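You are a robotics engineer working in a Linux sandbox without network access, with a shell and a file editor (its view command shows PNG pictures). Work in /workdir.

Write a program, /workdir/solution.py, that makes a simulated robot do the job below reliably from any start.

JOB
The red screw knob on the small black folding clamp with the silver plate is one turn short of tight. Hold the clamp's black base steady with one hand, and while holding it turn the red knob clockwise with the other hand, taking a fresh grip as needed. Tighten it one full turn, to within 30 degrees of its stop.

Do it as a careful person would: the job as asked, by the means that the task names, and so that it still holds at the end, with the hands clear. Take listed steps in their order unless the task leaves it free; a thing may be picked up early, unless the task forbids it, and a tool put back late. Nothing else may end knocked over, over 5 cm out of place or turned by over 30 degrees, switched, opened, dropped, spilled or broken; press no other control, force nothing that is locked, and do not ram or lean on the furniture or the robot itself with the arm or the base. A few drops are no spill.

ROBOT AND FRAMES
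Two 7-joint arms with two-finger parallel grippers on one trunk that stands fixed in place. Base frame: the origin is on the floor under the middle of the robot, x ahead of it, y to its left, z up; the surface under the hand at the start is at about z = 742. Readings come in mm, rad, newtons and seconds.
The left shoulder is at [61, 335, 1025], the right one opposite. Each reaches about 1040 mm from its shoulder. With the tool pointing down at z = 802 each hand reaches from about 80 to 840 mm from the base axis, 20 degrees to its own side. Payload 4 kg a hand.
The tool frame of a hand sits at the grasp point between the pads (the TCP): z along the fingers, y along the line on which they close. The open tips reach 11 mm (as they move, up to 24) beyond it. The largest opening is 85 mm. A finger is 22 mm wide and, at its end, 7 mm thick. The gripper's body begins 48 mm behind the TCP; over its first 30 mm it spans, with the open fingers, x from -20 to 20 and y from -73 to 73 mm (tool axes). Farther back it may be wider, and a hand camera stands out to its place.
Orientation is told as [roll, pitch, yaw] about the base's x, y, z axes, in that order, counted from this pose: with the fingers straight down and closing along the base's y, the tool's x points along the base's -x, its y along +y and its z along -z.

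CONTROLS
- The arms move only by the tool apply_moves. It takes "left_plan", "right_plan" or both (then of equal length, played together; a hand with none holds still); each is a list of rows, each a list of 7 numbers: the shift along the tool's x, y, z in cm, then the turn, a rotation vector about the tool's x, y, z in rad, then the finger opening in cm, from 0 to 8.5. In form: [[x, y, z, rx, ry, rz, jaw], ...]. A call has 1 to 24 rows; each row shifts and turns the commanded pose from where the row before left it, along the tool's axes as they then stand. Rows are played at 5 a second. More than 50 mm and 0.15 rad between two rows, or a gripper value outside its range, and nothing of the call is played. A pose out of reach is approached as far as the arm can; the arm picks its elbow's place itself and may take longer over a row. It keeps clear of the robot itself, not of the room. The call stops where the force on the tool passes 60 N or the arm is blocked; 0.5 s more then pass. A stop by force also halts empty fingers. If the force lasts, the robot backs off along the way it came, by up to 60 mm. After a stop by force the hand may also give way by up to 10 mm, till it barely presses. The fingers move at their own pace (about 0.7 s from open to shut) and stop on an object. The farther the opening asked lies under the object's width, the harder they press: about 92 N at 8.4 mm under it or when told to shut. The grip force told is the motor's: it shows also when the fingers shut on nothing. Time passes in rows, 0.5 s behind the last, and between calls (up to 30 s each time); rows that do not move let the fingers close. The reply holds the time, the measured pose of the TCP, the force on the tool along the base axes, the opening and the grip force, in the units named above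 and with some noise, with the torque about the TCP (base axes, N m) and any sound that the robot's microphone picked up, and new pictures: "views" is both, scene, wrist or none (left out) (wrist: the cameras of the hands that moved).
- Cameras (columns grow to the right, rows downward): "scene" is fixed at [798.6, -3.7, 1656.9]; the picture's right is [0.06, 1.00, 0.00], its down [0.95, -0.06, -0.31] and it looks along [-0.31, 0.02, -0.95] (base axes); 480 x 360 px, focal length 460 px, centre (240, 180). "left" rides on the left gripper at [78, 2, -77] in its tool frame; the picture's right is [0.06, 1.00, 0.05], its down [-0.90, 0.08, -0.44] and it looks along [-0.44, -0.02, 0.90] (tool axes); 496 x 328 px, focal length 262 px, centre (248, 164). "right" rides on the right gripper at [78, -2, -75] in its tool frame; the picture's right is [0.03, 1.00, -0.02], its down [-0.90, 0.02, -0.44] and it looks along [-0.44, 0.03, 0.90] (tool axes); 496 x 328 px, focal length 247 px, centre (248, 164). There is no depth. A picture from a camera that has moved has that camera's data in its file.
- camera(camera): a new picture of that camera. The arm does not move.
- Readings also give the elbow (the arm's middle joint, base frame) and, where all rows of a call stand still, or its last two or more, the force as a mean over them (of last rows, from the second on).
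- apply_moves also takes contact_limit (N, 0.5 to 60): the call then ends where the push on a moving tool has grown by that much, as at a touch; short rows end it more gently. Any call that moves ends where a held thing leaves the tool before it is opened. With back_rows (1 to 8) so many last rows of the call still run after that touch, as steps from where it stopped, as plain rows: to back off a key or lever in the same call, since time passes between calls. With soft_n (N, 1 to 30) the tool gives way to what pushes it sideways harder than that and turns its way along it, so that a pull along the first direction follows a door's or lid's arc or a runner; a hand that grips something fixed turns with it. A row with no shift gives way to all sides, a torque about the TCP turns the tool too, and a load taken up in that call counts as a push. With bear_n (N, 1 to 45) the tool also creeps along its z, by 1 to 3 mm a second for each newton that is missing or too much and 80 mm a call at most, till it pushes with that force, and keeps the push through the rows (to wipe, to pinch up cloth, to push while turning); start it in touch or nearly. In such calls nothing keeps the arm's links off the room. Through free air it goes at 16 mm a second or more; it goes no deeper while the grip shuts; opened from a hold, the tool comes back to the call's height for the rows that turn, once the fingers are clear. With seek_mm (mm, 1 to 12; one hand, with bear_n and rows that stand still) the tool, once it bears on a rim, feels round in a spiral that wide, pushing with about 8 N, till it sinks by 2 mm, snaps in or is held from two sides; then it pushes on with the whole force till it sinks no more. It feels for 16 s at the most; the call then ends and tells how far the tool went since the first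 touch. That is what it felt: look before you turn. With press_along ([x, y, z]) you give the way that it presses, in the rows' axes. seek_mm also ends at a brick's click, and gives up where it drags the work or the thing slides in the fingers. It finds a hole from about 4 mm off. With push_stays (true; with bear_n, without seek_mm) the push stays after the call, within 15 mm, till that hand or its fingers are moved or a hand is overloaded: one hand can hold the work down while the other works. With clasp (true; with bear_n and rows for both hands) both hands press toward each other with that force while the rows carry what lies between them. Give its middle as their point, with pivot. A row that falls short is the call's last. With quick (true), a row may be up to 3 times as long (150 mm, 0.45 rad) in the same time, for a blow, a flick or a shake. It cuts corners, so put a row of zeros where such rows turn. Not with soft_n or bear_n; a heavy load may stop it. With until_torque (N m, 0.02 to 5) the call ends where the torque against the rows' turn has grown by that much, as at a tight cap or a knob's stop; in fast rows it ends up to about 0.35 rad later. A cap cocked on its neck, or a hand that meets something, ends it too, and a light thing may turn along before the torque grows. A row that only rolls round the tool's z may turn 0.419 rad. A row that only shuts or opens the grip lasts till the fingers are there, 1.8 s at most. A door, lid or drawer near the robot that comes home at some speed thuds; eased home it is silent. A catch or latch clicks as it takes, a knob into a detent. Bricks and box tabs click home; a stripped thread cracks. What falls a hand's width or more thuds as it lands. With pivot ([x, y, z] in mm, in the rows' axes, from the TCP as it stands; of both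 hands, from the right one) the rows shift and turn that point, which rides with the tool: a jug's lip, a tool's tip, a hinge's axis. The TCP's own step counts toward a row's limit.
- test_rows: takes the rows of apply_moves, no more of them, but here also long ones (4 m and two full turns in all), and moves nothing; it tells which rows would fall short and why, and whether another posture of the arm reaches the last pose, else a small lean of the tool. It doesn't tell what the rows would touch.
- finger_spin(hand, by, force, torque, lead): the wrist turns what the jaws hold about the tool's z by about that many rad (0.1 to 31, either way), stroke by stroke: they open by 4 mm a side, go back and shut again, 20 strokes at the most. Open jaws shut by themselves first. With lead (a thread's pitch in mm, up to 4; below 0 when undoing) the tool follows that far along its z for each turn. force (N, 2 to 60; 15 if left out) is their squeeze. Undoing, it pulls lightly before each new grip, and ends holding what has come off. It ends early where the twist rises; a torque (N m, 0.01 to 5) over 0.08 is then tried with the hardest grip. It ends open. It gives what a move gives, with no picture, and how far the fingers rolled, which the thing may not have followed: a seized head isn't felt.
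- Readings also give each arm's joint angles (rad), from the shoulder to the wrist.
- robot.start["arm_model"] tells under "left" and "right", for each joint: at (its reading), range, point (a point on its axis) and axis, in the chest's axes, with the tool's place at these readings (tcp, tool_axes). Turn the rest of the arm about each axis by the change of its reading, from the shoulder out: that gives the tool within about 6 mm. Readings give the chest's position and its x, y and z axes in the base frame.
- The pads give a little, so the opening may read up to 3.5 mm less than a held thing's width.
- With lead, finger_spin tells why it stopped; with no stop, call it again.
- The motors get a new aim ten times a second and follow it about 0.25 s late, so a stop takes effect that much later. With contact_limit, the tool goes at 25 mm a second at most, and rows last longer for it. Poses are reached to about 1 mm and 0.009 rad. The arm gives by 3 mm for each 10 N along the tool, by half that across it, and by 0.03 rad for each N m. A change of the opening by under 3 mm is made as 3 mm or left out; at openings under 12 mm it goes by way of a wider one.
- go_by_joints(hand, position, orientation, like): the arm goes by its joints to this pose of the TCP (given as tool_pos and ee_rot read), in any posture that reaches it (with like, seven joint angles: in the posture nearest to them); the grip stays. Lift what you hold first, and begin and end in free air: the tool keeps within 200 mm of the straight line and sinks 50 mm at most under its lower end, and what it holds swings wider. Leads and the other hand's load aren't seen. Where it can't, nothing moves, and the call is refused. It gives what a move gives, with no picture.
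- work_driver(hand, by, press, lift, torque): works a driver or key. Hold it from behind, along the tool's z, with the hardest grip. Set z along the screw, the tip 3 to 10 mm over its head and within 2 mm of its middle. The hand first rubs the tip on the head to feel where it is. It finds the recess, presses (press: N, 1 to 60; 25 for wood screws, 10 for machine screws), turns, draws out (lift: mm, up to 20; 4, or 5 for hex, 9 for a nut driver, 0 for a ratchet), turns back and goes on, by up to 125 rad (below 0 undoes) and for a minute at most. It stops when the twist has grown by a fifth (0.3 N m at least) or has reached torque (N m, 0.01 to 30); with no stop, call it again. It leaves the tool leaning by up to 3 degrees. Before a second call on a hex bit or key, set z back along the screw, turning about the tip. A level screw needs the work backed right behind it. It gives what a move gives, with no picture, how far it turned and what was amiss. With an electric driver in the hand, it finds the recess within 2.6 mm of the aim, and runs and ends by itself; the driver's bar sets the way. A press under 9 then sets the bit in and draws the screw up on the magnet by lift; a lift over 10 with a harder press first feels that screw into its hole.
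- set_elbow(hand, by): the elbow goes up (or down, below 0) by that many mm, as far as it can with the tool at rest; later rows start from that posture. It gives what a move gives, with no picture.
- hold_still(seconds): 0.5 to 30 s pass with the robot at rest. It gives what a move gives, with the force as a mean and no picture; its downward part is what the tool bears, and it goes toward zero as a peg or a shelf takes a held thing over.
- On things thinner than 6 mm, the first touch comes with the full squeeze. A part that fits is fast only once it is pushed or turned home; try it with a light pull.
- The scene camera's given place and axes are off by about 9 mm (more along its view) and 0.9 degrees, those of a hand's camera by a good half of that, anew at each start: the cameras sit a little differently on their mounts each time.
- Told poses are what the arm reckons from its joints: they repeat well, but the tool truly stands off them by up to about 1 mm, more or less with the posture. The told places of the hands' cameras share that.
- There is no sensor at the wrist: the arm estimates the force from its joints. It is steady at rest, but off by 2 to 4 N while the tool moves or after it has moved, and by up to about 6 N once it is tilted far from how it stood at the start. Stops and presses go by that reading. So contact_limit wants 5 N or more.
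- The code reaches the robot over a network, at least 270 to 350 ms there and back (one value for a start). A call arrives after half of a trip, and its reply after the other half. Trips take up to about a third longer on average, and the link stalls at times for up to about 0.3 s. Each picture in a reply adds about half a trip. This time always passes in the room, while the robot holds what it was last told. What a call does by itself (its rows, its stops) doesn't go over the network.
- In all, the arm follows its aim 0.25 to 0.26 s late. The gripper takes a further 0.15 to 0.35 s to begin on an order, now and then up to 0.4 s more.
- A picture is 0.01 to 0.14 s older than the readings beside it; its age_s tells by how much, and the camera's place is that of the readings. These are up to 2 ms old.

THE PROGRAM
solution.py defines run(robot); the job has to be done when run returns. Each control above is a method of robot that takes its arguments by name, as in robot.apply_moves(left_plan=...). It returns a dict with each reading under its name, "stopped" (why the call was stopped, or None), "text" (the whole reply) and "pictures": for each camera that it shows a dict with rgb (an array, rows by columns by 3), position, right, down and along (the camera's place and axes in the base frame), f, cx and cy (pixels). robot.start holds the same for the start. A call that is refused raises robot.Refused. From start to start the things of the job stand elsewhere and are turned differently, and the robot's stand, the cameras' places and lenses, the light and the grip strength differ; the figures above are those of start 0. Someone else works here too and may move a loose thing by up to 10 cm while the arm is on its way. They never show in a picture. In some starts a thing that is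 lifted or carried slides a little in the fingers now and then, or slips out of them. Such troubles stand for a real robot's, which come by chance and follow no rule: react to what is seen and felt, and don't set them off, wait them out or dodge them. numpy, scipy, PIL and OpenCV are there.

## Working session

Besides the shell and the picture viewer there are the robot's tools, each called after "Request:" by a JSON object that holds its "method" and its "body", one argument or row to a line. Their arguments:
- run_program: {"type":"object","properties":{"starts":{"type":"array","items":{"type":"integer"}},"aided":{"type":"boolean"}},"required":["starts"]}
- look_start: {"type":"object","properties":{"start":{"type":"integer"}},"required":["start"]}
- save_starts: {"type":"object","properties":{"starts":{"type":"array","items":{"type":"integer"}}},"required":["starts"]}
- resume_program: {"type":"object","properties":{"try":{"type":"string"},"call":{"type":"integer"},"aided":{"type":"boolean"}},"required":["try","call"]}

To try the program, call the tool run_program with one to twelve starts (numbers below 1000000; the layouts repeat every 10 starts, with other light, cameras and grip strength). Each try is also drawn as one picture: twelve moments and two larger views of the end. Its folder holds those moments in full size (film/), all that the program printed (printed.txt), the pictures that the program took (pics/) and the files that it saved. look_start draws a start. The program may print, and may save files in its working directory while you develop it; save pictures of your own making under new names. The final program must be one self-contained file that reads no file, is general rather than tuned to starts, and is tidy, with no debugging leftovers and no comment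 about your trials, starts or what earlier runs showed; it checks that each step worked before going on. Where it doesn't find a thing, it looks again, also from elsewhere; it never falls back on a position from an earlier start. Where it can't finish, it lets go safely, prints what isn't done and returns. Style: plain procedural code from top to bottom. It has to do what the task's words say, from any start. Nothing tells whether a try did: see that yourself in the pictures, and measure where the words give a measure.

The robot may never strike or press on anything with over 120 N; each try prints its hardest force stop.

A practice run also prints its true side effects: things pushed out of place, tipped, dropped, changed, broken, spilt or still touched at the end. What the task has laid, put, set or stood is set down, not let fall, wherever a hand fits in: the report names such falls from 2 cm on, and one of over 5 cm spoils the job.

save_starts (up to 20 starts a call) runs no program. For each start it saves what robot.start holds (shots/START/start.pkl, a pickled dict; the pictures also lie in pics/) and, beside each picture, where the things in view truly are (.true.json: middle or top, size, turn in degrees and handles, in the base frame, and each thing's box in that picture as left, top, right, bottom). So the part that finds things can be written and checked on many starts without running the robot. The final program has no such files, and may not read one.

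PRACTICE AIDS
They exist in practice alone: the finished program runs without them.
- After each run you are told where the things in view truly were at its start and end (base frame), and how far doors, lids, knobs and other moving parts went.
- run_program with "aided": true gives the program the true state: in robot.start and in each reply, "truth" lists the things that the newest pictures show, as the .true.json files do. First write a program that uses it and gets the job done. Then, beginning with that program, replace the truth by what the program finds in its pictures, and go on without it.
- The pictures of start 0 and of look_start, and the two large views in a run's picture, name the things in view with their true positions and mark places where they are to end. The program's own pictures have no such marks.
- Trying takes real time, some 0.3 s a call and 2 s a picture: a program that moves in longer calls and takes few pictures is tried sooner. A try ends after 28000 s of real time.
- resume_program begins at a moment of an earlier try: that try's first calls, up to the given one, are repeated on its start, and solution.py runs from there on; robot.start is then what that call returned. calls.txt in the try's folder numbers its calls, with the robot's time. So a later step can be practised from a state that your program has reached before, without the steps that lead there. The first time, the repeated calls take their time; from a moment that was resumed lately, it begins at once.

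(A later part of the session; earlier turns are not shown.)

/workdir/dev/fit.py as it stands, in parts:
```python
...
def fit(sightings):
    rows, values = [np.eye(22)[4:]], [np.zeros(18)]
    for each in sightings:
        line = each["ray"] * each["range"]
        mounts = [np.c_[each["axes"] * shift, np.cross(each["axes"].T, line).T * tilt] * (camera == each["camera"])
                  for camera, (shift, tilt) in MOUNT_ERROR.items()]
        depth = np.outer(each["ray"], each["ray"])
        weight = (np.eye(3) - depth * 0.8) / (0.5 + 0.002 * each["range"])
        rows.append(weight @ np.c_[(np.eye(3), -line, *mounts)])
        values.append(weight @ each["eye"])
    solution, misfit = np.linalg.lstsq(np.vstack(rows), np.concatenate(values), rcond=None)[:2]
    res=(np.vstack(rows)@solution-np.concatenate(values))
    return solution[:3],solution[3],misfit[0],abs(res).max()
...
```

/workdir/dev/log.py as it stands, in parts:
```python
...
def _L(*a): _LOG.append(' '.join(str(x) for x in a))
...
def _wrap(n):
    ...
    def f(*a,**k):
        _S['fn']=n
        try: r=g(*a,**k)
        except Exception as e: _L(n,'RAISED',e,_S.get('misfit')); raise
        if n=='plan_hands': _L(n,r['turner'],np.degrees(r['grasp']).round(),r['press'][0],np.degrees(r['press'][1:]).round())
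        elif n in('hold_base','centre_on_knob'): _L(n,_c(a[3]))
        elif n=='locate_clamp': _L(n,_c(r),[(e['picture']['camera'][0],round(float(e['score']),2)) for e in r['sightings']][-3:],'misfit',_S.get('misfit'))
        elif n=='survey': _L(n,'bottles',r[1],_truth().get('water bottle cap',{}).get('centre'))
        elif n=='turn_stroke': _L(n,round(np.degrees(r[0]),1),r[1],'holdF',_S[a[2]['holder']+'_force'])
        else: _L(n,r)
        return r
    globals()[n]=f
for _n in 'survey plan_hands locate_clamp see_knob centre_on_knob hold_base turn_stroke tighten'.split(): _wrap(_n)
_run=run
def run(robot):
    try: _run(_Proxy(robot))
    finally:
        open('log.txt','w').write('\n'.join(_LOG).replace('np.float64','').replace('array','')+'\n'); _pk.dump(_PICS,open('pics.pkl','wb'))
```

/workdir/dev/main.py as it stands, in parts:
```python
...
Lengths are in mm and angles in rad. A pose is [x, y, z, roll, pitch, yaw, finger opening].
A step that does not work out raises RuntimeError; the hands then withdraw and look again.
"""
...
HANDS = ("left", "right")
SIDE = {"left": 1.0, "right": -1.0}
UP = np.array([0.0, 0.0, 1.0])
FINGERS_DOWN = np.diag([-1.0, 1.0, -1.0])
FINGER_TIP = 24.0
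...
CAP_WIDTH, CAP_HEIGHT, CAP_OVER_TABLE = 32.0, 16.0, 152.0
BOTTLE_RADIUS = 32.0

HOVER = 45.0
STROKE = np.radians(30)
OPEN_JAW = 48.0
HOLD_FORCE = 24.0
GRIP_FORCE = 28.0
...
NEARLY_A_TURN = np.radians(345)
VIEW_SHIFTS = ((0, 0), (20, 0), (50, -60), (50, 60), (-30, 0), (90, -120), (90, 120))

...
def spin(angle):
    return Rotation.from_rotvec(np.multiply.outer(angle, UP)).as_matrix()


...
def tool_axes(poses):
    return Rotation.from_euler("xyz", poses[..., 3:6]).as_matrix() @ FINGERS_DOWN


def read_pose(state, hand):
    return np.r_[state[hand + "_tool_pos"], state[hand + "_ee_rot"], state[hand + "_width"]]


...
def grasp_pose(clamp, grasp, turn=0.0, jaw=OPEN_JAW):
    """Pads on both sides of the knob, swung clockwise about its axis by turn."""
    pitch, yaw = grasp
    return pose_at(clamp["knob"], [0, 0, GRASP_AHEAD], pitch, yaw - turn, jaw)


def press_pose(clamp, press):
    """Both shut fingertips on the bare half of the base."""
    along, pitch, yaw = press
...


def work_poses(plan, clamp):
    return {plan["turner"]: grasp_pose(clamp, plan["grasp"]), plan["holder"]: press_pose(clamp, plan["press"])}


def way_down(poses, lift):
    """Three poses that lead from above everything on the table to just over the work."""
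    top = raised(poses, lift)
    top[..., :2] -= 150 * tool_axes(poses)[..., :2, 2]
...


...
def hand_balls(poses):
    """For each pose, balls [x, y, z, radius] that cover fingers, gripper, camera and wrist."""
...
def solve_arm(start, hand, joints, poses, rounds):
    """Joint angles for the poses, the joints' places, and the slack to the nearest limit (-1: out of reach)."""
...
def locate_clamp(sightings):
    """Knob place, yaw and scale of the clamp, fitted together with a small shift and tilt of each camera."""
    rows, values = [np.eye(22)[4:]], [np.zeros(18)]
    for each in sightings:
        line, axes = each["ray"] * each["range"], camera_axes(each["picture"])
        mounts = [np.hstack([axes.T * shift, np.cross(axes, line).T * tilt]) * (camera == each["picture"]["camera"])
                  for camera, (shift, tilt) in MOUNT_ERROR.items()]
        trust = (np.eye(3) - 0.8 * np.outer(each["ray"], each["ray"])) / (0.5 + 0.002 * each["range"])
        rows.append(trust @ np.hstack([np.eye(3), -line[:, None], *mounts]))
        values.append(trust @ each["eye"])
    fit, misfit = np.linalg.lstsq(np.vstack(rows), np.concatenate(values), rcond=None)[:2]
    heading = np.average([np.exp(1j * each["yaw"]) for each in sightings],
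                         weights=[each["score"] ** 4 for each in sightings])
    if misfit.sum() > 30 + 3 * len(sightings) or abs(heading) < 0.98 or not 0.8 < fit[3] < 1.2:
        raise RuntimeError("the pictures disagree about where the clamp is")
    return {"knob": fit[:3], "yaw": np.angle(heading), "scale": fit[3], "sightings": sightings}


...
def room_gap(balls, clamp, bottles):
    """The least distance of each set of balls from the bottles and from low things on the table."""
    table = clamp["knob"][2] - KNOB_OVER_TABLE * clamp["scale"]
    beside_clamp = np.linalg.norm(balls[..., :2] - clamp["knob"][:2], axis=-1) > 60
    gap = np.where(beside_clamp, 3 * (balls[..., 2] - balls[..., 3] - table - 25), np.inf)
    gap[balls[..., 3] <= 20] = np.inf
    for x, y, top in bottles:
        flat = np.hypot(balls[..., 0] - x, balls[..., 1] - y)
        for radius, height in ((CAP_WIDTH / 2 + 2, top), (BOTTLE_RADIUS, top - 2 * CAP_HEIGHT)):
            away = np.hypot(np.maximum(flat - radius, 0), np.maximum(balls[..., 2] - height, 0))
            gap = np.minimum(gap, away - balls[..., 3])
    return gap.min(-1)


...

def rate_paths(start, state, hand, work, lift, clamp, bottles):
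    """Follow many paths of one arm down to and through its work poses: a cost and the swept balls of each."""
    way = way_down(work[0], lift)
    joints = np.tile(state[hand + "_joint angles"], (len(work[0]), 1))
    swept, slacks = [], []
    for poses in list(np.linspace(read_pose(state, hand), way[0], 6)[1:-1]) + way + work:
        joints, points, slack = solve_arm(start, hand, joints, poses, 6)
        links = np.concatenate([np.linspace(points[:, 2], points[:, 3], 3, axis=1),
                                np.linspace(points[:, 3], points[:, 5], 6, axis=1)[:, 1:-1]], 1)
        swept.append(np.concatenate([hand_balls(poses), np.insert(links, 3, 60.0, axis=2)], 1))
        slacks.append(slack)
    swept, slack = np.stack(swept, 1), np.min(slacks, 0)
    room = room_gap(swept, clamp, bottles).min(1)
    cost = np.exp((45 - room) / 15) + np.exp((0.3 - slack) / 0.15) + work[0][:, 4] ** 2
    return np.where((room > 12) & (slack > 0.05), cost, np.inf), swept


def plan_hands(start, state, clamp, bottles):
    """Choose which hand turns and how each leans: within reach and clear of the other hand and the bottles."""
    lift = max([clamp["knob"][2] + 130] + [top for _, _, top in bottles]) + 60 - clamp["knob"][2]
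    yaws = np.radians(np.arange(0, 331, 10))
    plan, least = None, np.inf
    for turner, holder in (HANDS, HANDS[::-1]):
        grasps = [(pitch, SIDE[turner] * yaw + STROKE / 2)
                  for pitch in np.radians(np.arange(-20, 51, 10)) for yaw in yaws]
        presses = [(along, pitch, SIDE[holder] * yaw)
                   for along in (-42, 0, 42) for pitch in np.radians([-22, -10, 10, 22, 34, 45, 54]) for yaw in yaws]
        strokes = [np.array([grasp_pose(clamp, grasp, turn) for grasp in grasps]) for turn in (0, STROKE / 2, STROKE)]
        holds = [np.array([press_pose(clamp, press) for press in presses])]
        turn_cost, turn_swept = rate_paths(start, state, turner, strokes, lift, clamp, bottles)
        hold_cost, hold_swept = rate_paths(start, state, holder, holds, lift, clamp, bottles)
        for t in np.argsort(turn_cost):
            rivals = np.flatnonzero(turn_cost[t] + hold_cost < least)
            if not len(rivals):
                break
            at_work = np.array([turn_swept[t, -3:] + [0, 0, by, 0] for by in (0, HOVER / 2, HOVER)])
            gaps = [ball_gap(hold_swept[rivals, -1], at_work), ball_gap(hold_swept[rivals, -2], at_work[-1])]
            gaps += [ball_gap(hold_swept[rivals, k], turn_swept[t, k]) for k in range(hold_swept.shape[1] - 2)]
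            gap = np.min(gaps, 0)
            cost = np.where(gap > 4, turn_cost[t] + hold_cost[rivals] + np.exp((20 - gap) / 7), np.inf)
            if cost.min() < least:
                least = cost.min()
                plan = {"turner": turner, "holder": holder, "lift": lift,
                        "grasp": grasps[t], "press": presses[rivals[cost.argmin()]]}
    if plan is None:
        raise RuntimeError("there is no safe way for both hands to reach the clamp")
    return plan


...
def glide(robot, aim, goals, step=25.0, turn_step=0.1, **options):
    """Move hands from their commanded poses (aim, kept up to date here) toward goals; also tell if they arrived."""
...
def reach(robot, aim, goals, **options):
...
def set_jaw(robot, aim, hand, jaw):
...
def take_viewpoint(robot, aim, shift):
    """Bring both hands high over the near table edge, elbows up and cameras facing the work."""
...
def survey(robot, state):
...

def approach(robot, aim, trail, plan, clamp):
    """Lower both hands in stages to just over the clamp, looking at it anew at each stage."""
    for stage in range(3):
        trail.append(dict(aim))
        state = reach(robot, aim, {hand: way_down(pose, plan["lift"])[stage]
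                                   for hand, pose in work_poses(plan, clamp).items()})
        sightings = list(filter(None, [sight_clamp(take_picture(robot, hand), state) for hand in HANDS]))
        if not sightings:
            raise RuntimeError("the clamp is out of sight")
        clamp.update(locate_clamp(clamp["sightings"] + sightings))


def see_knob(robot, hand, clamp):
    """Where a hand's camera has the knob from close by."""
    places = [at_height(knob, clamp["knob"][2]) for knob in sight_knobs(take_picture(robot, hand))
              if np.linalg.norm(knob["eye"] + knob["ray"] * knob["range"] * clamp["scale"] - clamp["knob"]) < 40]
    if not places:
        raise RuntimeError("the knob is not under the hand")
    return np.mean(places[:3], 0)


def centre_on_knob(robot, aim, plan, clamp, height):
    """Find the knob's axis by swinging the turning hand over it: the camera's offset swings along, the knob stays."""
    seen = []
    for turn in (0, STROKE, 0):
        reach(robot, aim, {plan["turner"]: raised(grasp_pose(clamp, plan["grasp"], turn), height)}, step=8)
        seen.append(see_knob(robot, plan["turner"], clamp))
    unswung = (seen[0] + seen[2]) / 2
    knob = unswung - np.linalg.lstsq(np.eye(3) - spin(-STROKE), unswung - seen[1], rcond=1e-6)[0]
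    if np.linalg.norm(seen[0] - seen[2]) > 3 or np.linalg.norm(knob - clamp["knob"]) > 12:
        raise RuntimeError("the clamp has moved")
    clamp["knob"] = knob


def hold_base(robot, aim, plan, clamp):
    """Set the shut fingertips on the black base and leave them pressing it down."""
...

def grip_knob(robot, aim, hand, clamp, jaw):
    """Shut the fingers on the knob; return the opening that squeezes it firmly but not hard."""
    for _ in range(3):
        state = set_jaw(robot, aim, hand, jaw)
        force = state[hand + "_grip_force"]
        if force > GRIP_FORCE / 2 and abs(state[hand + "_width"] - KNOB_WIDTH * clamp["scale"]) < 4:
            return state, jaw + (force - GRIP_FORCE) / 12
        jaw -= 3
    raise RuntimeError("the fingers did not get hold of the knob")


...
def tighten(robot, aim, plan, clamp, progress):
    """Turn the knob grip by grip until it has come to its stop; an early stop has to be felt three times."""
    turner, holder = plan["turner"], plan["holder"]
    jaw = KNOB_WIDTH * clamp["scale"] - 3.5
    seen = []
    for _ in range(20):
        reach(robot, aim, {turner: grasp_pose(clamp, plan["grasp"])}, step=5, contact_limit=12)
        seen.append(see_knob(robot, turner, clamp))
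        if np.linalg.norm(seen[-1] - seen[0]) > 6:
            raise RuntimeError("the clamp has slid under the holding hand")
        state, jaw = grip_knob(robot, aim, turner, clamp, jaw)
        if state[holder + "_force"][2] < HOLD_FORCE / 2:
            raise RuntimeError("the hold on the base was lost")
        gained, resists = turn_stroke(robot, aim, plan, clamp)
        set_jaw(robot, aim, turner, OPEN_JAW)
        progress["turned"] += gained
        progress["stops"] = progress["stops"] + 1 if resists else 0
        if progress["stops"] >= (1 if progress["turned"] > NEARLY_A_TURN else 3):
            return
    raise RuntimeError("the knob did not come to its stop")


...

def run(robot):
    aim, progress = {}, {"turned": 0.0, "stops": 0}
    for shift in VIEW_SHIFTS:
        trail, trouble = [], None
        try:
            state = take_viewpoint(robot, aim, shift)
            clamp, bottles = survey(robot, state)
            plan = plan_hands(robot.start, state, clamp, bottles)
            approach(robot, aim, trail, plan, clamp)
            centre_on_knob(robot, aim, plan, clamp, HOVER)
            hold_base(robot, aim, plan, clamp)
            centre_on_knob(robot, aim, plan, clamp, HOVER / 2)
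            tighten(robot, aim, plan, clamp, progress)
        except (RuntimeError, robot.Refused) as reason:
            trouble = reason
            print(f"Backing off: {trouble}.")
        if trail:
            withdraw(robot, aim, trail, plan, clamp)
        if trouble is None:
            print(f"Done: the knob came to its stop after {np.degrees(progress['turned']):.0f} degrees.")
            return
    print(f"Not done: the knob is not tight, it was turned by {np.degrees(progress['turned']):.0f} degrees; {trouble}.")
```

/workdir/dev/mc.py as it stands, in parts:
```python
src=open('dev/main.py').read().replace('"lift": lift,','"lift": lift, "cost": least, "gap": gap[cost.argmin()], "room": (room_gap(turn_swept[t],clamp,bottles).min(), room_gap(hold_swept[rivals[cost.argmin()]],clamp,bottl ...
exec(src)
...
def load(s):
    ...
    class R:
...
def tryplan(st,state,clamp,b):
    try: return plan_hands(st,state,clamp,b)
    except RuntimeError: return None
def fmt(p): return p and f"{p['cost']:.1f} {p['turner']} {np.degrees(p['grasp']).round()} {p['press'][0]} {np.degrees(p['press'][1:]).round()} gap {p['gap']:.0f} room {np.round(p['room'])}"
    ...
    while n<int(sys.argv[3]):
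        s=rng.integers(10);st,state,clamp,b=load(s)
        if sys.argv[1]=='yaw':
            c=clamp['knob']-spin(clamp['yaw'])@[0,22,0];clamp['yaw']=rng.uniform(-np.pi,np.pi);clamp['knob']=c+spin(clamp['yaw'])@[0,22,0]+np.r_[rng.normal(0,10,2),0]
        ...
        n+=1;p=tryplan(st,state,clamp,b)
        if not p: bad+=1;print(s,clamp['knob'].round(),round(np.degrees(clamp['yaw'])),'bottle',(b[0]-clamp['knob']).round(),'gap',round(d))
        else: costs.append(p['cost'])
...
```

```bash
cd /workdir && cat > dev/why.py <<'EOF'
import sys
exec(open('dev/mc.py').read().split('if len(sys.argv)<2')[0])
st,state,clamp,b=load(6)
clamp['knob'][:2]=[638,-149];clamp['yaw']=np.radians(110)
lift=max([clamp["knob"][2] + 130] + [top for _, _, top in b]) + 60 - clamp["knob"][2]
T={o['name']:o for o in json.load(open(f'shots/6/pics/000_scene.true.json'))['things']}
print(T['water bottle'],T['water bottle cap'],b)
yaws=np.radians(np.arange(0,331,10))
for hand in HANDS:
  print(hand);print('     ',' '.join(f'{y:4.0f}' for y in np.degrees(yaws)))
  for pitch in (-20,0,20,30,40,50,58):
    grasps=[(np.radians(pitch),SIDE[hand]*y+STROKE/2) for y in yaws]
    work=[np.array([grasp_pose(clamp,g,t) for g in grasps]) for t in (0,STROKE/2,STROKE)]
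    way=way_down(work[0],lift);joints=np.tile(state[hand+'_joint angles'],(len(grasps),1));R=[];S=[]
    for poses in list(np.linspace(read_pose(state, hand), way[0], 6)[1:-1]) + way + work:
        joints,points,slack=solve_arm(st,hand,joints,poses,6);R.append(room_gap(hand_balls(poses),clamp,b));S.append(slack)
    print(f'{pitch:4d}r',' '.join(f'{x:4.0f}' for x in np.min(R,0)));print('    s',' '.join(f'{x*100:4.0f}' if x>=0 else '   .' for x in np.min(S,0)))
EOF
python dev/why.py; for s in $(seq 0 9); do python - <<EOF
import json
T={o['name']:o for o in json.load(open('/workdir/shots/$s/pics/000_scene.true.json'))['things']}
print($s,T['folding clamp']['size'],T['water bottle']['size'],T['water bottle']['foot_top_z'],T['water bottle cap']['size'],T['water bottle cap']['foot_top_z'],T['folding clamp screw']['handles'])
EOF
done 2>&1 | grep -v -E "Traceback|File|print"
```

```text
{'name': 'water bottle', 'centre': [559.0, -140.0, 778.0], 'size': [52.0, 52.0, 143.0], 'yaw': 47.0, 'tilt': 0, 'foot_top_z': [707.0, 850.0], 'box': [211, 176, 241, 217]} {'name': 'water bottle cap', 'centre': [559.0, -140.0, 846.0], 'size': [29.0, 29.0, 15.0], 'yaw': 47.0, 'tilt': 0, 'foot_top_z': [839.0, 853.0], 'box': [216, 168, 234, 187]} [array([ 559., -140.,  861.])]
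left
         0   10   20   30   40   50   60   70   80   90  100  110  120  130  140  150  160  170  180  190  200  210  220  230  240  250  260  270  280  290  300  310  320  330
 -20r  -25  -26  -27  -27  -27  -27  -27  -27  -27  -20  -14   -6    2   11   17   21   26   26   26   24   20   16    8   -0   -8  -16  -22  -27  -27  -27  -27  -27  -27  -26
    s   50   25    .    .    .    .    .    .    .    .    .    .    .    .    .    .    .    .    .    .    .    .    .    .    .    .   20    .    .    .    .    .    .    .
   0r  -24  -24  -24  -21  -13  -19  -22  -23  -23  -23  -23  -22  -17  -11   -6  -10  -10  -10  -10  -10   -9   -6  -13  -19  -22  -23  -23  -23  -23  -22  -17  -17  -21  -24
    s    .    .    .    .    .    .    .    .    .    .    .    .    .    .    .    .    .    .    .    .    .    .    .    .    .    .    .    .    .    .    .    .    .    .
  20r   -4   -4   -3    1    6   -0   -8  -16  -22  -27  -27  -27  -27  -27  -28  -30  -30  -30  -30  -30  -30  -28  -27  -27  -27  -27  -27  -20  -14   -6    2    5   -0   -3
    s    .    .    .    .    .    .    .    .   18   47   52   50   48   47   46   45   44   43   43   28    .    .    .    .    .    .    .    .    .    .    .    .    .    .
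  30r   16   15   16   16   12    6   -1  -10  -19  -26  -27  -27  -27  -29  -37  -39  -39  -39  -39  -39  -39  -34  -27  -27  -27  -27  -24  -16   -7    1    9   13   16   16
    s    .    .    .    .    .    .    .    .   27   50   48   46   44   42   41   40   39   39   39   38    .    .    .    .    .    .    .    .    .    .    .    .    .    .
  40r   30   25   21   16   13   10    3   -5  -14  -24  -27  -27  -27  -36  -42  -45  -48  -48  -46  -48  -42  -42  -32  -27  -27  -27  -21  -11   -3    5   10   14   18   22
    s    .    .    .    .    .    .    .    .   26   47   44   42   40   38   37   36    .   34   34   34    .    .    .    .    .    .    .    .    .    .    .    .    .    .
  50r   30   26   21   17   13   10    7   -2  -10  -21  -25  -27  -27  -32  -42  -42  -42  -42  -42  -42  -42  -42  -28  -27  -27  -25  -17   -8    1    8   11   14   18   22
    s    .    .    .    .    .    .    .    .   13   43   35   31   34    7    .    0    .   30   30   31    .    .    .    .    .    .    .    .    .    .    .    .    .    .
  58r    7    7    7    7    7    7    7    0   -9  -18  -25  -27  -27  -28  -40  -42  -42  -42  -42  -42  -42  -37  -27  -27  -27  -25  -14   -6    3    7    7    7    7    7
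    s    .    .    .    .    .    .    .    .    .   41   14    4    1    .    .    .    .    .    .    .    .    .    .    .    .    .    .    .    .    .    .    .    .    .
right
         0   10   20   30   40   50   60   70   80   90  100  110  120  130  140  150  160  170  180  190  200  210  220  230  240  250  260  270  280  290  300  310  320  330
 -20r  -25  -25  -26  -26  -27  -27  -27  -27  -27  -27  -22  -16   -8   -0    8   16   20   24   26   26   26   21   17   11    2   -6  -14  -20  -27  -27  -27  -27  -27  -27
    s   22   49   73   73   72   70   69   68   66   55   41   25    .    .    .    .    .    .    .    .    .    .    .    .   11   26   39   47   45   45   44   43   42   42
   0r  -24  -24  -24  -24  -21  -17  -17  -22  -23  -23  -23  -23  -22  -19  -13   -6   -9  -10  -10  -10  -10  -10   -6  -11  -17  -22  -23  -23  -23  -23  -22  -19  -13  -21
    s    9   24   40   56   61   64   68   66   64   62   61   59   57   56   54   53   51   50   48   47   46   45   44   43   42   41   40   40   39   38   38   37   37   37
  20r   -4   -4   -4   -3   -0    5    2   -6  -14  -20  -27  -27  -27  -27  -27  -28  -30  -30  -30  -30  -30  -30  -28  -27  -27  -27  -27  -27  -22  -16   -8   -0    6    1
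    s    .    .    .    .    .    .   14   33   48   60   57   55   52   50   48   46   44   42   40   38   37   36   35   34   33   33    .    .    .   10    .    .    .    .
  30r   16   15   15   16   16   13    9    1   -7  -16  -24  -27  -27  -27  -27  -34  -39  -39  -39  -39  -39  -39  -37  -29  -27  -27  -27  -26  -19  -10   -1    6   12   16
    s    .    .    .    .    .    .    .    .   31   51   56   53   50   48   45   42   40   38   36   34   33   32   31   30    .    .    .    .    .    .    .    .    .    .
  40r   30   31   27   22   18   14   10    5   -3  -11  -21  -27  -27  -27  -32  -42  -42  -48  -46  -48  -48  -45  -42  -36  -27  -27  -27  -24  -14   -5    3   10   13   16
    s    .    .    .    .    .    .    .    .    7   38   55   51   31   16   17    7    .    .   10    .   24   24   24   25   25   25   25    .    .    .    .    .    .    .
  50r   30   32   27   22   18   14   11    8    1   -8  -17  -25  -27  -27  -28  -42  -42  -42  -42  -42  -42  -42  -42  -32  -27  -27  -25  -21  -10   -2    7   10   13   17
    s    .    .    .    .    .    .    .    .    .   24   44    4    .    .    .    .    .    .    .    .    .    .    .    .    .   21    .    .    .    .    .    .    .    .
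  58r    7    7    7    7    7    7    7    7    3   -6  -14  -25  -27  -27  -27  -37  -42  -42  -42  -42  -42  -42  -40  -28  -27  -27  -25  -18   -9    0    7    7    7    7
    s    .    .    .    .    .    .    .    .    .   12   25    .    .    .    .    .    .    .    .    .    .    .    .    .    .    .    .    .    .    .    .    .    .    .
0 [117.0, 82.0, 29.0] [56.0, 56.0, 154.0] [742.0, 896.0] [31.0, 31.0, 16.0] [883.0, 899.0] [[721.0, -18.0, 777.0]]
1 [126.0, 88.0, 32.0] [61.0, 61.0, 166.0] [796.0, 962.0] [33.0, 33.0, 17.0] [949.0, 966.0] [[711.0, -57.0, 834.0]]
2 [128.0, 90.0, 32.0] [62.0, 62.0, 169.0] [807.0, 975.0] [34.0, 34.0, 17.0] [962.0, 979.0] [[709.0, -6.0, 845.0]]
3 [127.0, 89.0, 32.0] [61.0, 61.0, 168.0] [801.0, 969.0] [34.0, 34.0, 17.0] [956.0, 973.0] [[696.0, -185.0, 840.0]]
4 [116.0, 81.0, 29.0] [53.0, 53.0, 144.0] [727.0, 871.0] [29.0, 29.0, 15.0] [859.0, 874.0] [[662.0, 3.0, 762.0]]
5 [130.0, 91.0, 32.0] [62.0, 62.0, 171.0] [826.0, 997.0] [34.0, 34.0, 17.0] [983.0, 1001.0] [[689.0, 20.0, 865.0]]
6 [112.0, 78.0, 28.0] [52.0, 52.0, 143.0] [707.0, 850.0] [29.0, 29.0, 15.0] [839.0, 853.0] [[704.0, -99.0, 740.0]]
7 [124.0, 87.0, 31.0] [60.0, 60.0, 163.0] [778.0, 941.0] [33.0, 33.0, 17.0] [928.0, 944.0] [[706.0, -96.0, 815.0]]
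8 [126.0, 88.0, 31.0] [61.0, 61.0, 166.0] [800.0, 966.0] [33.0, 33.0, 17.0] [952.0, 969.0] [[712.0, -24.0, 838.0]]
9 [126.0, 88.0, 31.0] [61.0, 61.0, 166.0] [803.0, 969.0] [33.0, 33.0, 17.0] [955.0, 972.0] [[794.0, -37.0, 841.0]]
```

```bash
cd /workdir && cat > dev/drift.py <<'EOF'
import re,sys
for f in sys.argv[1:]:
    L=open(f+'/log.txt').read().split('\n');last=None;out=[]
    for l in L:
        m=re.search(r' ([\d.]+) \[\[([-\d.]+), ([-\d.]+), [-\d.]+\]\] ([-\d.]+)',l)
        if m: last=[float(x) for x in m.groups()]
        if l.startswith('hold_base') and last: ref=last;out.append('|')
        if l.startswith('turn_stroke') and last: out.append(f'{last[1]-ref[1]:.0f},{last[2]-ref[2]:.0f},{last[3]-ref[3]:.0f}°')
    print(f[5:],' '.join(out))
EOF
python dev/drift.py runs/011_start{48,50,56,57} runs/010_start4{1,2,3,4,5,6,8}; grep -B4 -A8 "^hold_base" runs/011_start56/log.txt | cut -c1-170;  grep -B8 -A5 "^tighten" runs/011_start56/log.txt | cut -c1-170; grep -n -E "RAISED" -B4 runs/011_start{46,66}/log.txt | grep -v "no safe" | cut -c1-190 | grep -B4 disagree; grep -E "^locate" runs/011_start{46,66}/log.txt | cut -c1-190
```

```text
011_start48 | 0,0,1° 0,0,1° 0,1,1° -1,1,2° -1,1,2° -2,1,2° -1,1,2° -2,1,2° -2,2,2° -2,2,3° -2,2,3° -2,2,3° 0,1,2°
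011_start50 | 1,0,0° 1,0,0° 1,0,0° 0,0,1° 0,0,1° 0,0,1° 0,0,1° 0,1,1° 0,0,1° 0,0,1° 0,0,2° 1,1,0°
011_start56 | -3,0,-1° -3,0,-2° -3,0,-2° -3,0,-2° -3,0,-2° -2,1,-3° -2,1,-2° -2,1,-3° -2,1,-3° -2,1,-3° -2,1,-3° -2,1,-2° -4,2,-6°
011_start57 | 0,0,1° 0,0,1° 0,0,1° 0,0,1° 0,0,1° 0,0,1° 0,0,1° 0,0,1° 0,0,1° 0,0,1° 0,0,1° 3,1,-1° 4,2,-2°
010_start41 | 0,1,1° 0,1,1° 0,1,1° 1,1,1° 0,1,1° 0,1,2° 0,1,2° 0,1,2° 0,1,2° 0,1,2° 0,1,2° 3,2,0°
010_start42 | 0,1,0° 1,1,0° 1,1,0° 2,1,0° 2,1,0° 3,1,0° 2,2,0° 2,2,0° 2,2,0° 2,2,0° 2,2,0° 2,2,0° 3,0,-4°
010_start43 | 0,0,0° 0,0,0° 0,0,0° 0,0,0° 0,0,0° 0,0,0° 0,-1,-1° 0,-1,-1° 0,-1,-1° 0,-1,-1° 1,-1,0° 1,-1,0° -1,-2,-4°
010_start44 | 2,0,-1° 3,0,-1° 2,1,-1° 2,1,0° 1,2,0° 1,2,0° 1,2,0° 1,2,0° 2,2,0° 2,2,0° 2,2,0° 5,1,-3°
010_start45 | 1,0,0° 1,0,0° 1,0,0° 1,0,0° 1,1,-1° 1,1,-1° 2,1,-1° 2,1,-1° 2,1,-1° 2,2,-1° 2,2,-1° 3,3,-2°
010_start46 | 6,-1,2° 10,-1,4° 10,-2,5° 12,-3,7° 17,-3,10° 18,-3,12° 19,-3,13° 20,-4,14° 20,-4,14° 23,-4,16° 24,-4,18° 23,-4,17°
010_start48 | | | | | 0,1,1° 1,1,1° 1,1,0° 2,2,0° 1,1,1° 1,2,1° 1,2,0° 1,1,1° 0,1,1° 0,1,1° 0,1,1° 2,2,-1°
centre_on_knob [703.55 -98.61 740.02] yaw 113.8 scale 0.927 ERR [-0.4  0.4  0. ]
   45.0 l [725.8 -35.7 766.1   0.3  44.8  90.4] F [1.8, 0.8, 1.2] Mz -0.39 w 0.0 64.2 720.0 [[704.0, -99.0, 740.0]] 113.0  
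   48.9 l [726.3 -36.  742.7   0.3  44.7  90.3] F [2.7, 1.2, 1.6] Mz -0.42 w 0.0 64.5 720.0 [[704.0, -100.0, 740.0]] 113.0 stopped in row 14 (left hand): the force on the
   51.9 l [731.6 -38.4 742.3  -1.   45.9  89.4] F [-0.3, 2.9, 24.0] Mz -0.4 w 0.0 70.0 720.0 [[710.0, -102.0, 740.0]] 113.0  
hold_base [703.55 -98.61 741.31] yaw 113.8 scale 0.927 ERR [-6.4  3.4  1.3]
   53.3 r [ 701.7 -104.4  776.9    0.1  -20.1   94.9] F [0.5, -0.3, 0.0] Mz 0.02 w 48.3 0.1 720.0 [[710.0, -102.0, 740.0]] 113.0  
see_knob [ 713.19 -106.57  741.31]
   55.9 r [ 699.5 -103.7  778.     0.   -20.    64.8] F [-0.2, -0.7, 1.9] Mz -0.03 w 48.3 0.0 720.0 [[710.0, -102.0, 740.0]] 113.0  
see_knob [ 709.56 -108.32  741.31]
   58.7 r [ 702.2 -104.6  777.7    0.   -20.1   94.7] F [-0.6, -1.7, -0.1] Mz -0.11 w 48.3 0.0 720.0 [[710.0, -102.0, 740.0]] 113.0  
see_knob [ 713.26 -106.81  741.31]
centre_on_knob [ 708.36 -100.68  741.31] yaw 113.8 scale 0.927 ERR [-1.6  1.3  1.3]
   61.2 r [ 706.5 -106.2  754.4    0.   -20.2   94.7] F [-0.1, -1.4, 1.4] Mz 0.05 w 48.3 0.1 720.0 [[710.0, -102.0, 740.0]] 113.0  
   188.0 r [ 707.2 -105.4  756.    -0.3  -19.9   64.9] F [0.0, 1.1, 0.2] Mz -0.01 w 48.3 0.0 1079.9 [[709.0, -101.0, 740.0]] 111.0  
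   190.3 r [ 709.1 -105.9  755.4   -0.3  -19.7   95.2] F [-1.2, 0.1, 1.6] Mz -0.07 w 48.3 0.0 1079.9 [[709.0, -101.0, 740.0]] 111.0  
see_knob [ 712.72 -110.    741.31]
   193.3 r [ 708.8 -105.6  756.2   -0.3  -19.8   95.1] F [0.0, 0.1, 3.4] Mz -0.07 w 26.9 31.1 1079.9 [[709.0, -101.0, 740.0]] 111.0  
   194.7 r [ 707.1 -104.7  756.1   -0.3  -19.8   94.4] F [-0.5, 1.1, 3.7] Mz 0.01 w 26.9 31.0 1078.4 [[707.0, -100.0, 740.0]] 108.0 stopped in row 2 (right hand): the tor
   196.0 r [ 706.6 -105.   756.1   -0.3  -19.9   92.8] F [-3.2, 0.7, 1.3] Mz 0.1 w 26.9 31.1 1078.6 [[706.0, -100.0, 740.0]] 107.0 stopped in row 3 (right hand): the torq
turn_stroke 2.2 True holdF [2.1, -0.1, 23.7]
   197.9 r [ 707.1 -104.8  755.8   -0.4  -19.9   92.7] F [-0.2, 0.3, 1.5] Mz 0.05 w 48.3 0.2 1078.7 [[707.0, -100.0, 740.0]] 107.0  
tighten None
   199.3 r [ 707.1 -104.8  756.    -0.4  -19.9   92.8] F [-0.3, 0.3, 1.5] Mz 0.05 w 48.3 0.0 1078.7 [[707.0, -100.0, 740.0]] 107.0  
   201.6 r [ 706.4 -105.5  800.    -0.4  -19.8   92.8] F [0.8, 0.1, 0.2] Mz 0.07 w 48.3 0.0 1078.7 [[707.0, -100.0, 740.0]] 107.0  
   203.6 l [726.2 -35.3 765.6   0.3  44.7  90.4] F [2.0, 3.0, 0.1] Mz -0.44 w 0.0 64.3 1078.7 [[699.0, -96.0, 740.0]] 107.0  
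   205.2 l [726.4 -35.4 788.7   0.3  44.7  90.4] F [2.5, 2.8, 0.8] Mz -0.38 w 0.0 64.5 1078.7 [[699.0, -96.0, 740.0]] 107.0  
   206.8 l [727.1  18.1 859.3   0.1  45.2  89.9] F [3.2, 2.8, 1.1] Mz -0.54 w 0.0 63.9 1078.7 [[699.0, -96.0, 740.0]] 107.0  
runs/011_start46/log.txt-12-   23.4 r [ 707.3 -127.8  875.1   -0.1  -20.3   95. ] F [0.8, -1.1, -0.9] Mz 0.11 w 48.4 0.1 720.0 [[704.0, -99.0, 740.0]] 113.0  
runs/011_start46/log.txt-13-locate_clamp [702.51 -99.12 742.66] yaw 113.6 scale 0.917 ERR [-1.5 -0.1  2.7] [('r', 0.77), ('l', 0.87), ('r', 0.76)] misfit 4.0
runs/011_start46/log.txt-14-   26.2 l [725.5 -38.5 790.1   0.   45.1  90. ] F [2.7, 0.3, 1.0] Mz 0.1 w 0.0 73.1 720.0 [[655.0, -136.0, 740.0]] 110.0  
runs/011_start46/log.txt-15-   26.2 r [ 705.1 -102.9  802.5   -0.1  -20.2   95. ] F [0.4, -1.1, -1.0] Mz 0.1 w 48.4 0.1 720.0 [[655.0, -136.0, 740.0]] 110.0  
runs/011_start46/log.txt:16:locate_clamp RAISED the pictures disagree about where the clamp is 1286.2
--
runs/011_start66/log.txt-12-   22.4 r [ 706.3 -131.4  873.4   -0.3  -20.    95.2] F [-0.6, 0.4, 0.2] Mz -0.05 w 48.5 0.1 720.0 [[704.0, -99.0, 740.0]] 113.0  
runs/011_start66/log.txt-13-locate_clamp [ 703.88 -101.57  741.74] yaw 113.6 scale 0.922 ERR [-0.1 -2.6  1.7] [('r', 0.83), ('l', 0.85), ('r', 0.78)] misfit 3.3
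runs/011_start66/log.txt-14-   25.0 l [725.2 -40.  788.2   0.3  44.8  90. ] F [-1.0, -0.2, 0.1] Mz -0.17 w 0.0 54.4 720.0 [[646.0, -126.0, 740.0]] 113.0  
runs/011_start66/log.txt-15-   25.0 r [ 703.5 -106.   800.7   -0.2  -20.    95.2] F [-0.3, -0.9, 1.1] Mz -0.01 w 48.5 0.0 720.0 [[646.0, -126.0, 740.0]] 113.0  
runs/011_start66/log.txt:16:locate_clamp RAISED the pictures disagree about where the clamp is 1097.1
runs/011_start46/log.txt:locate_clamp [ 705.98 -102.56  736.03] yaw 113.7 scale 0.928 ERR [ 2.  -3.6 -4. ] [('s', 0.94), ('l', 0.84), ('r', 0.59)] misfit 2.2
runs/011_start46/log.txt:locate_clamp [702.78 -98.97 742.2 ] yaw 113.6 scale 0.919 ERR [-1.2  0.   2.2] [('r', 0.59), ('l', 0.86), ('r', 0.77)] misfit 3.2
runs/011_start46/log.txt:locate_clamp [702.51 -99.12 742.66] yaw 113.6 scale 0.917 ERR [-1.5 -0.1  2.7] [('r', 0.77), ('l', 0.87), ('r', 0.76)] misfit 4.0
runs/011_start46/log.txt:locate_clamp RAISED the pictures disagree about where the clamp is 1286.2
runs/011_start46/log.txt:locate_clamp [ 647.94 -152.32  712.6 ] yaw 110.0 scale 0.927 ERR [  9.9  -3.3 -27.4] [('s', 0.92), ('l', 0.81), ('r', 0.49)] misfit 18.0
runs/011_start46/log.txt:locate_clamp [ 640.32 -152.2   733.79] yaw 110.2 scale 0.928 ERR [ 2.3 -3.2 -6.2] [('s', 0.93), ('l', 0.83), ('r', 0.71)] misfit 1.4
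runs/011_start46/log.txt:locate_clamp [ 641.54 -154.22  728.71] yaw 110.2 scale 0.937 ERR [  3.5  -5.2 -11.3] [('s', 0.92), ('l', 0.78), ('r', 0.84)] misfit 1.2
runs/011_start46/log.txt:locate_clamp [ 643.82 -151.94  728.52] yaw 110.0 scale 0.932 ERR [  5.8  -2.9 -11.5] [('s', 0.92), ('l', 0.83), ('r', 0.62)] misfit 2.2
runs/011_start46/log.txt:locate_clamp [ 639.94 -152.45  731.83] yaw 110.3 scale 0.930 ERR [ 1.9 -3.5 -8.2] [('s', 0.93), ('l', 0.87), ('r', 0.73)] misfit 1.8
runs/011_start46/log.txt:locate_clamp [ 633.85 -137.11  763.37] yaw 110.3 scale 0.845 ERR [-4.1 11.9 23.4] [('s', 0.42), ('l', 0.79), ('r', 0.87)] misfit 31.4
runs/011_start66/log.txt:locate_clamp [ 698.03 -100.81  746.85] yaw 113.7 scale 0.912 ERR [-6.  -1.8  6.9] [('s', 0.85), ('l', 0.84), ('r', 0.65)] misfit 1.2
runs/011_start66/log.txt:locate_clamp [ 703.89 -101.56  741.36] yaw 113.6 scale 0.923 ERR [-0.1 -2.6  1.4] [('r', 0.65), ('l', 0.85), ('r', 0.83)] misfit 2.8
runs/011_start66/log.txt:locate_clamp [ 703.88 -101.57  741.74] yaw 113.6 scale 0.922 ERR [-0.1 -2.6  1.7] [('r', 0.83), ('l', 0.85), ('r', 0.78)] misfit 3.3
runs/011_start66/log.txt:locate_clamp RAISED the pictures disagree about where the clamp is 1097.1
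runs/011_start66/log.txt:locate_clamp [ 640.99 -128.3   741.83] yaw 112.6 scale 0.919 ERR [-4.  -1.3  1.8] [('s', 0.84), ('l', 0.81), ('r', 0.87)] misfit 1.2
runs/011_start66/log.txt:locate_clamp [ 641.69 -128.25  741.25] yaw 112.7 scale 0.917 ERR [-3.3 -1.2  1.3] [('s', 0.85), ('l', 0.83), ('r', 0.82)] misfit 1.3
runs/011_start66/log.txt:locate_clamp [ 640.22 -128.35  742.95] yaw 112.2 scale 0.924 ERR [-4.8 -1.3  2.9] [('s', 0.85), ('l', 0.79), ('r', 0.91)] misfit 1.4
runs/011_start66/log.txt:locate_clamp [ 641.69 -128.33  742.26] yaw 112.7 scale 0.916 ERR [-3.3 -1.3  2.3] [('s', 0.84), ('l', 0.81), ('r', 0.67)] misfit 1.2
runs/011_start66/log.txt:locate_clamp [ 640.9  -128.89  744.82] yaw 112.7 scale 0.917 ERR [-4.1 -1.9  4.8] [('s', 0.85), ('l', 0.87), ('r', 0.8)] misfit 1.2
runs/011_start66/log.txt:locate_clamp [ 640.52 -127.7   742.84] yaw 112.6 scale 0.919 ERR [-4.5 -0.7  2.8] [('s', 0.82), ('l', 0.77), ('r', 0.92)] misfit 1.7
```

```bash
cd /workdir && cp dev/main.py dev/main_v2.py && cat > dev/ed.py <<'EOF'
s=open('dev/main.py').read()
def rep(a,b):
    global s
    assert s.count(a)==1,(s.count(a),a)
    s=s.replace(a,b)
def repfn(name,new):
    global s
    i=s.index('def '+name+'(');j=s.find('\n\n\n',i)
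    if j<0: j=len(s.rstrip('\n'))
    s=s[:i]+new.strip('\n')+s[j:] if new else s[:i]+s[j+3:]
def save(): open('dev/main.py','w').write(s)
EOF
python - <<'EOF'
exec(open('dev/ed.py').read())
rep('HOLD_FORCE = 24.0','HOLD_FORCE = 20.0')
rep('BOTTLE_RADIUS = 32.0','BOTTLE_RADIUS = 31.0')
rep('(BOTTLE_RADIUS, top - 2 * CAP_HEIGHT)','(BOTTLE_RADIUS * clamp["scale"], top - 2 * CAP_HEIGHT)')
rep('''UP = np.array([0.0, 0.0, 1.0])
''','''UP, FLAT = np.array([0.0, 0.0, 1.0]), np.array([1.0, 1.0, 0.0])
''')
repfn('raised','''
def moved(poses, shift):
    return poses + np.r_[shift, 0, 0, 0, 0]


def raised(poses, by):
    return moved(poses, UP * by)
''')
repfn('work_poses','''
def work_poses(plan, clamp):
    """Where each hand of a plan does its work; a plan to slide the clamp has no turning hand."""
    poses = {plan["turner"]: grasp_pose(clamp, plan["grasp"])} if "turner" in plan else {}
    return {**poses, plan["holder"]: press_pose(clamp, plan["press"])}
''')
rep('''        trust = (np.eye(3) - 0.8 * np.outer(each["ray"], each["ray"])) / (0.5 + 0.002 * each["range"])
''','''        depth = np.outer(each["ray"], each["ray"])
        trust = (np.eye(3) - depth + depth * each["score"] ** 3 / 3) / (0.5 + 0.002 * each["range"])
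''')
rep('''def rate_paths(''','''def safe_lift(clamp, bottles):
    return max([130] + [top - clamp["knob"][2] for _, _, top in bottles]) + 65


def press_choices(hand):
    """Spots along the base, each with all the leans that are worth trying."""
    return [(along, pitch, SIDE[hand] * yaw)
            for along in (-42, 0, 42) for pitch in np.radians([-22, -10, 10, 22, 34, 45, 54]) for yaw in YAWS]


def rate_paths(''')
rep('''VIEW_SHIFTS =''','''YAWS = np.radians(np.arange(0, 331, 10))
VIEW_SHIFTS =''')
rep('''    lift = max([clamp["knob"][2] + 130] + [top for _, _, top in bottles]) + 60 - clamp["knob"][2]
    yaws = np.radians(np.arange(0, 331, 10))
    plan, least = None, np.inf
''','''    lift = safe_lift(clamp, bottles)
    plan = {"cost": np.inf}
''')
rep('''np.arange(-20, 51, 10)) for yaw in yaws]
        presses = [(along, pitch, SIDE[holder] * yaw)
                   for along in (-42, 0, 42) for pitch in np.radians([-22, -10, 10, 22, 34, 45, 54]) for yaw in yaws]
''','''np.arange(-20, 51, 10)) for yaw in YAWS]
        presses = press_choices(holder)
''')
rep('hold_cost < least)','hold_cost < plan["cost"])')
rep('''            if cost.min() < least:
                least = cost.min()
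                plan = {"turner": turner, "holder": holder, "lift": lift,
                        "grasp": grasps[t], "press": presses[rivals[cost.argmin()]]}
    if plan is None:
        raise RuntimeError("there is no safe way for both hands to reach the clamp")
    return plan
''','''            if cost.min() < plan["cost"]:
                plan = {"cost": cost.min(), "lift": lift, "turner": turner, "holder": holder,
                        "grasp": grasps[t], "press": presses[rivals[cost.argmin()]]}
    return plan


def plan_slide(start, state, clamp, bottles, shift):
    """Choose the hand, and its lean, that slides the clamp along the table by shift."""
    lift = safe_lift(clamp, bottles)
    plan = {"cost": np.inf}
    for hand in HANDS:
        presses = press_choices(hand)
        holds = np.array([press_pose(clamp, press) for press in presses])
        work = [holds, moved(holds, shift / 2), moved(holds, shift)]
        cost = sum(rate_paths(start, state, hand, poses, lift, clamp, bottles)[0] for poses in (work, work[::-1]))
        if cost.min() < plan["cost"]:
            plan = {"cost": cost.min(), "lift": lift, "holder": hand, "press": presses[cost.argmin()], "shift": shift}
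    return plan


def plan_work(start, state, clamp, bottles, progress):
    """Plan the tightening; where the hands have no room for it, plan a slide to a place that has."""
    plan = plan_hands(start, state, clamp, bottles)
    if plan["cost"] < np.inf:
        progress["roomy place"] = clamp["knob"]
        return plan
    # If the clamp was pushed here, the way it came by is known to be free.
    shift = (progress.get("roomy place", clamp["knob"]) - clamp["knob"]) * FLAT
    if np.linalg.norm(shift) < NEAR:
        shifts = spin(np.radians(np.arange(0, 360, 45))) @ [60, 0, 0]
        costs = [plan_hands(start, state, {**clamp, "knob": clamp["knob"] + each}, bottles)["cost"] for each in shifts]
        if min(costs) == np.inf:
            return plan
        shift = shifts[np.argmin(costs)]
    return plan_slide(start, state, clamp, bottles, shift)
''')
rep('HOVER = 45.0\n','HOVER = 45.0\nNEAR = 30.0\n')
rep('def approach(robot, aim, trail, plan, clamp):\n    """Lower both hands','def approach(robot, aim, plan, clamp):\n    """Lower the hands')
rep('        trail.append(dict(aim))\n','')
# reorder: hold_base, slide_clamp, centre_on_knob
repfn('centre_on_knob','')
rep('''def grip_knob(''','''def slide_clamp(robot, aim, plan, clamp, progress):
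    """Draw the clamp along the table under the fingertips that press on it."""
    holder = plan["holder"]
    progress.setdefault("taken from", clamp["knob"])
    glide(robot, aim, {holder: moved(aim[holder], plan["shift"])}, step=4.5,
          bear_n=HOLD_FORCE, press_along=(-UP @ tool_axes(aim[holder])).tolist())
    clamp["knob"] = clamp["knob"] + plan["shift"]


def centre_on_knob(robot, aim, plan, clamp, height):
    """Find the knob's axis by swinging the turning hand over it: the camera's offset swings along, the knob stays."""
    seen = []
    for turn in (0, STROKE, 0):
        reach(robot, aim, {plan["turner"]: raised(grasp_pose(clamp, plan["grasp"], turn), height)}, step=8)
        seen.append(see_knob(robot, plan["turner"], clamp))
    unswung = (seen[0] + seen[2]) / 2
    knob = unswung - np.linalg.lstsq(np.eye(3) - spin(-STROKE), unswung - seen[1], rcond=1e-6)[0]
    if np.linalg.norm(seen[0] - seen[2]) > 3 or np.linalg.norm(knob - clamp["knob"]) > 14:
        raise RuntimeError("the clamp has moved")
    clamp["knob"] = knob


def grip_knob(''')
i=s.index('def see_knob(');j=s.index('\n\n\n',i)+3;sk=s[i:j];s=s[:i]+s[j:]
rep('def centre_on_knob(',sk+'def centre_on_knob(')
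rep('''NEARLY_A_TURN else 3):
            return
''','''NEARLY_A_TURN else 3):
            progress["tight"] = True
            return
''')
repfn('withdraw','''
def withdraw(robot, aim, plan, clamp):
    """Let go of the knob, then of the base, and go back up the way the hands came."""
    ways = {hand: way_down(pose, plan["lift"]) for hand, pose in work_poses(plan, clamp).items()}
    for hand, (_, _, hover) in ways.items():
        if aim[hand][6] != hover[6]:
            set_jaw(robot, aim, hand, hover[6])
        for _ in range(2):
            rise = hover[2] - aim[hand][2]
            if rise > 5:
                glide(robot, aim, {hand: raised(aim[hand], rise)}, step=8)
    for stage in (1, 0):
        goals = {hand: way[stage] for hand, way in ways.items() if way[stage][2] > aim[hand][2]}
        if goals:
            glide(robot, aim, goals)


def carry_out(robot, aim, plan, clamp, progress):
    """Go down to the clamp, work on it as planned, and come back up whatever happens."""
    if plan["cost"] == np.inf:
        raise RuntimeError("there is no safe way to reach the clamp")
    viewpoint = dict(aim)
    try:
        approach(robot, aim, plan, clamp)
        hold_base(robot, aim, plan, clamp)
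        if "turner" in plan:
            centre_on_knob(robot, aim, plan, clamp, HOVER)
            centre_on_knob(robot, aim, plan, clamp, HOVER / 2)
            tighten(robot, aim, plan, clamp, progress)
        else:
            slide_clamp(robot, aim, plan, clamp, progress)
    finally:
        withdraw(robot, aim, plan, clamp)
        glide(robot, aim, viewpoint)
''')
repfn('run','''
def run(robot):
    aim, progress, troubles = {}, {"turned": 0.0, "stops": 0, "tight": False}, 0
    for _ in range(12):
        try:
            state = take_viewpoint(robot, aim, VIEW_SHIFTS[troubles % len(VIEW_SHIFTS)])
            clamp, bottles = survey(robot, state)
            way_back = (progress.get("taken from", clamp["knob"]) - clamp["knob"]) * FLAT
            if not progress["tight"]:
                carry_out(robot, aim, plan_work(robot.start, state, clamp, bottles, progress), clamp, progress)
            elif np.linalg.norm(way_back) > NEAR:
                # Ending a little short keeps the clamp off whatever it stood next to.
                carry_out(robot, aim, plan_slide(robot.start, state, clamp, bottles, 0.85 * way_back), clamp, progress)
            else:
                del progress["taken from"]
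        except (RuntimeError, robot.Refused) as reason:
            troubles += 1
            print(f"Backed off: {reason}.")
        if progress["tight"] and "taken from" not in progress:
            break
    turned = f"{np.degrees(progress['turned']):.0f} degrees"
    if progress["tight"]:
        print(f"Done: the knob came to its stop after {turned}.")
    else:
        print(f"Not done: the knob is not tight, it was turned by {turned}.")
    if "taken from" in progress:
        print("Not done: the clamp was slid aside to make room and is not back in its place.")
''')
save()
l=open('dev/log.py').read()
l=l.replace("""        if n=='plan_hands': _L(n,r['turner'],np.degrees(r['grasp']).round(),r['press'][0],np.degrees(r['press'][1:]).round())""",
"""        if n in('plan_hands','plan_slide'): _L(n,round(r['cost'],1),*(['holder',r['holder'],np.degrees(r.get('grasp',0)).round(),r['press'][0],np.degrees(r['press'][1:]).round(),r.get('shift','')] if 'holder' in r else []))""")
l=l.replace("survey plan_hands locate_clamp","survey plan_hands plan_slide slide_clamp locate_clamp")
open('dev/log.py','w').write(l)
m=open('dev/mc.py').read()
m=m.replace('"cost": least, ','').replace("""'"lift": lift,','"lift": lift, ""","""'"turner": turner,','"turner": turner, """)
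m=m.replace("""    try: return plan_hands(st,state,clamp,b)
    except RuntimeError: return None""","""    p=plan_hands(st,state,clamp,b)
    return p if p['cost']<np.inf else None""")
m=m.replace("st,state,clamp,b=load(s)\n","st,state,clamp,b=load(s);k0=clamp['knob']\n")
m=m.replace("'gap',round(d))","'gap',round(d),'slide',{k:np.round(v,1) if k!='holder' else v for k,v in plan_work(st,state,clamp,b,{'roomy place':k0} if sys.argv[1]=='move' else {}).items()})")
open('dev/mc.py','w').write(m)
EOF
cat dev/main.py dev/log.py > solution.py && python -c "import solution" && awk 'length>120' dev/main.py; export OMP_NUM_THREADS=1 OPENBLAS_NUM_THREADS=1; python dev/mc.py; (timeout 500 python dev/mc.py move 1 200 > /tmp/a.txt & timeout 500 python dev/mc.py yaw 2 150 > /tmp/b.txt; wait); sed 's/np.float64//g;s/array//g' /tmp/a.txt /tmp/b.txt
```

```text
0 1.3 6.2 left [-20. 295.] -42 [  45. -100.] gap 13 room [36. 61.]
1 1.9 4.3 left [ 50. 125.] 42 [ 34. -90.] gap 22 room [68. 45.]
2 2.2 5.8 right [  30. -105.] -42 [ 45. 130.] gap 13 room [37. 64.]
3 2.1 5.4 right [ 40. -95.] -42 [ 45. 150.] gap 17 room [126.  34.]
4 4.8 4.2 left [40. 95.] -42 [  45. -170.] gap 18 room [116.  57.]
5 1.5 3.2 left [ 50. 125.] 42 [  34. -100.] gap 22 room [71. 48.]
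6 2.0 6.4 right [ -20. -265.] 42 [45. 90.] gap 11 room [42. 60.]
7 0.9 9.1 left [ 50. 115.] -42 [  34. -110.] gap 21 room [16. 66.]
8 2.2 4.5 left [ 40. 105.] 42 [  45. -110.] gap 26 room [38. 64.]
9 1.0 2.9 right [  40. -105.] -42 [ 45. 110.] gap 19 room [99. 64.]
3 [ 712. -132.  840.] -111 bottle [-109.  175.  141.] gap 79 slide {'cost': (0.2), 'lift': (206.0), 'holder': 'right', 'press': ([42. ,  0.2, -2.6]), 'shift': ([-16.1, -53.4,   0. ])}
2 [698. -78. 845.] -116 bottle [-112.  -84.  142.] gap 28 slide {'cost': (0.4), 'lift': (207.0), 'holder': 'left', 'press': ([-42. ,   0.4,   2.1]), 'shift': ([11.4, 71.6,  0. ])}
0 [634. -21. 777.] 70 bottle [-56.  35. 130.] gap 17 slide {'cost': (1.5), 'lift': np.int64(195), 'holder': 'right', 'press': ([-42. ,   0.6,  -1.9]), 'shift': ([87. ,  3.3,  0. ])}
2 [669. -55. 845.] -113 bottle [ -83. -107.  142.] gap 34 slide {'cost': (0.4), 'lift': (207.0), 'holder': 'left', 'press': ([-42. ,   0.4,   2.3]), 'shift': ([39.6, 48.8,  0. ])}
2 [664. -68. 845.] -110 bottle [-78. -94. 142.] gap 19 slide {'cost': (0.5), 'lift': (207.0), 'holder': 'left', 'press': ([-42. ,   0.4,   2.3]), 'shift': ([44.6, 62. ,  0. ])}
7 [ 658. -106.  815.] 83 bottle [-75.  -1. 137.] gap 23 slide {'cost': (2.3), 'lift': (202.0), 'holder': 'left', 'press': ([42. ,  0.8,  1.7]), 'shift': ([48.4, 10.3,  0. ])}
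move fail 6 of 200 [ 3.7  4.9  8.2 12.5]
7 [ 703. -109.  815.] 96 bottle [-120.    2.  137.] gap 66 slide {'cost': (0.9), 'lift': (202.0), 'holder': 'right', 'press': ([-42. ,   0.4,  -2.6]), 'shift': ([60.,  0.,  0.])}
yaw fail 1 of 150 [ 4.6  6.   8.5 14.3]
```

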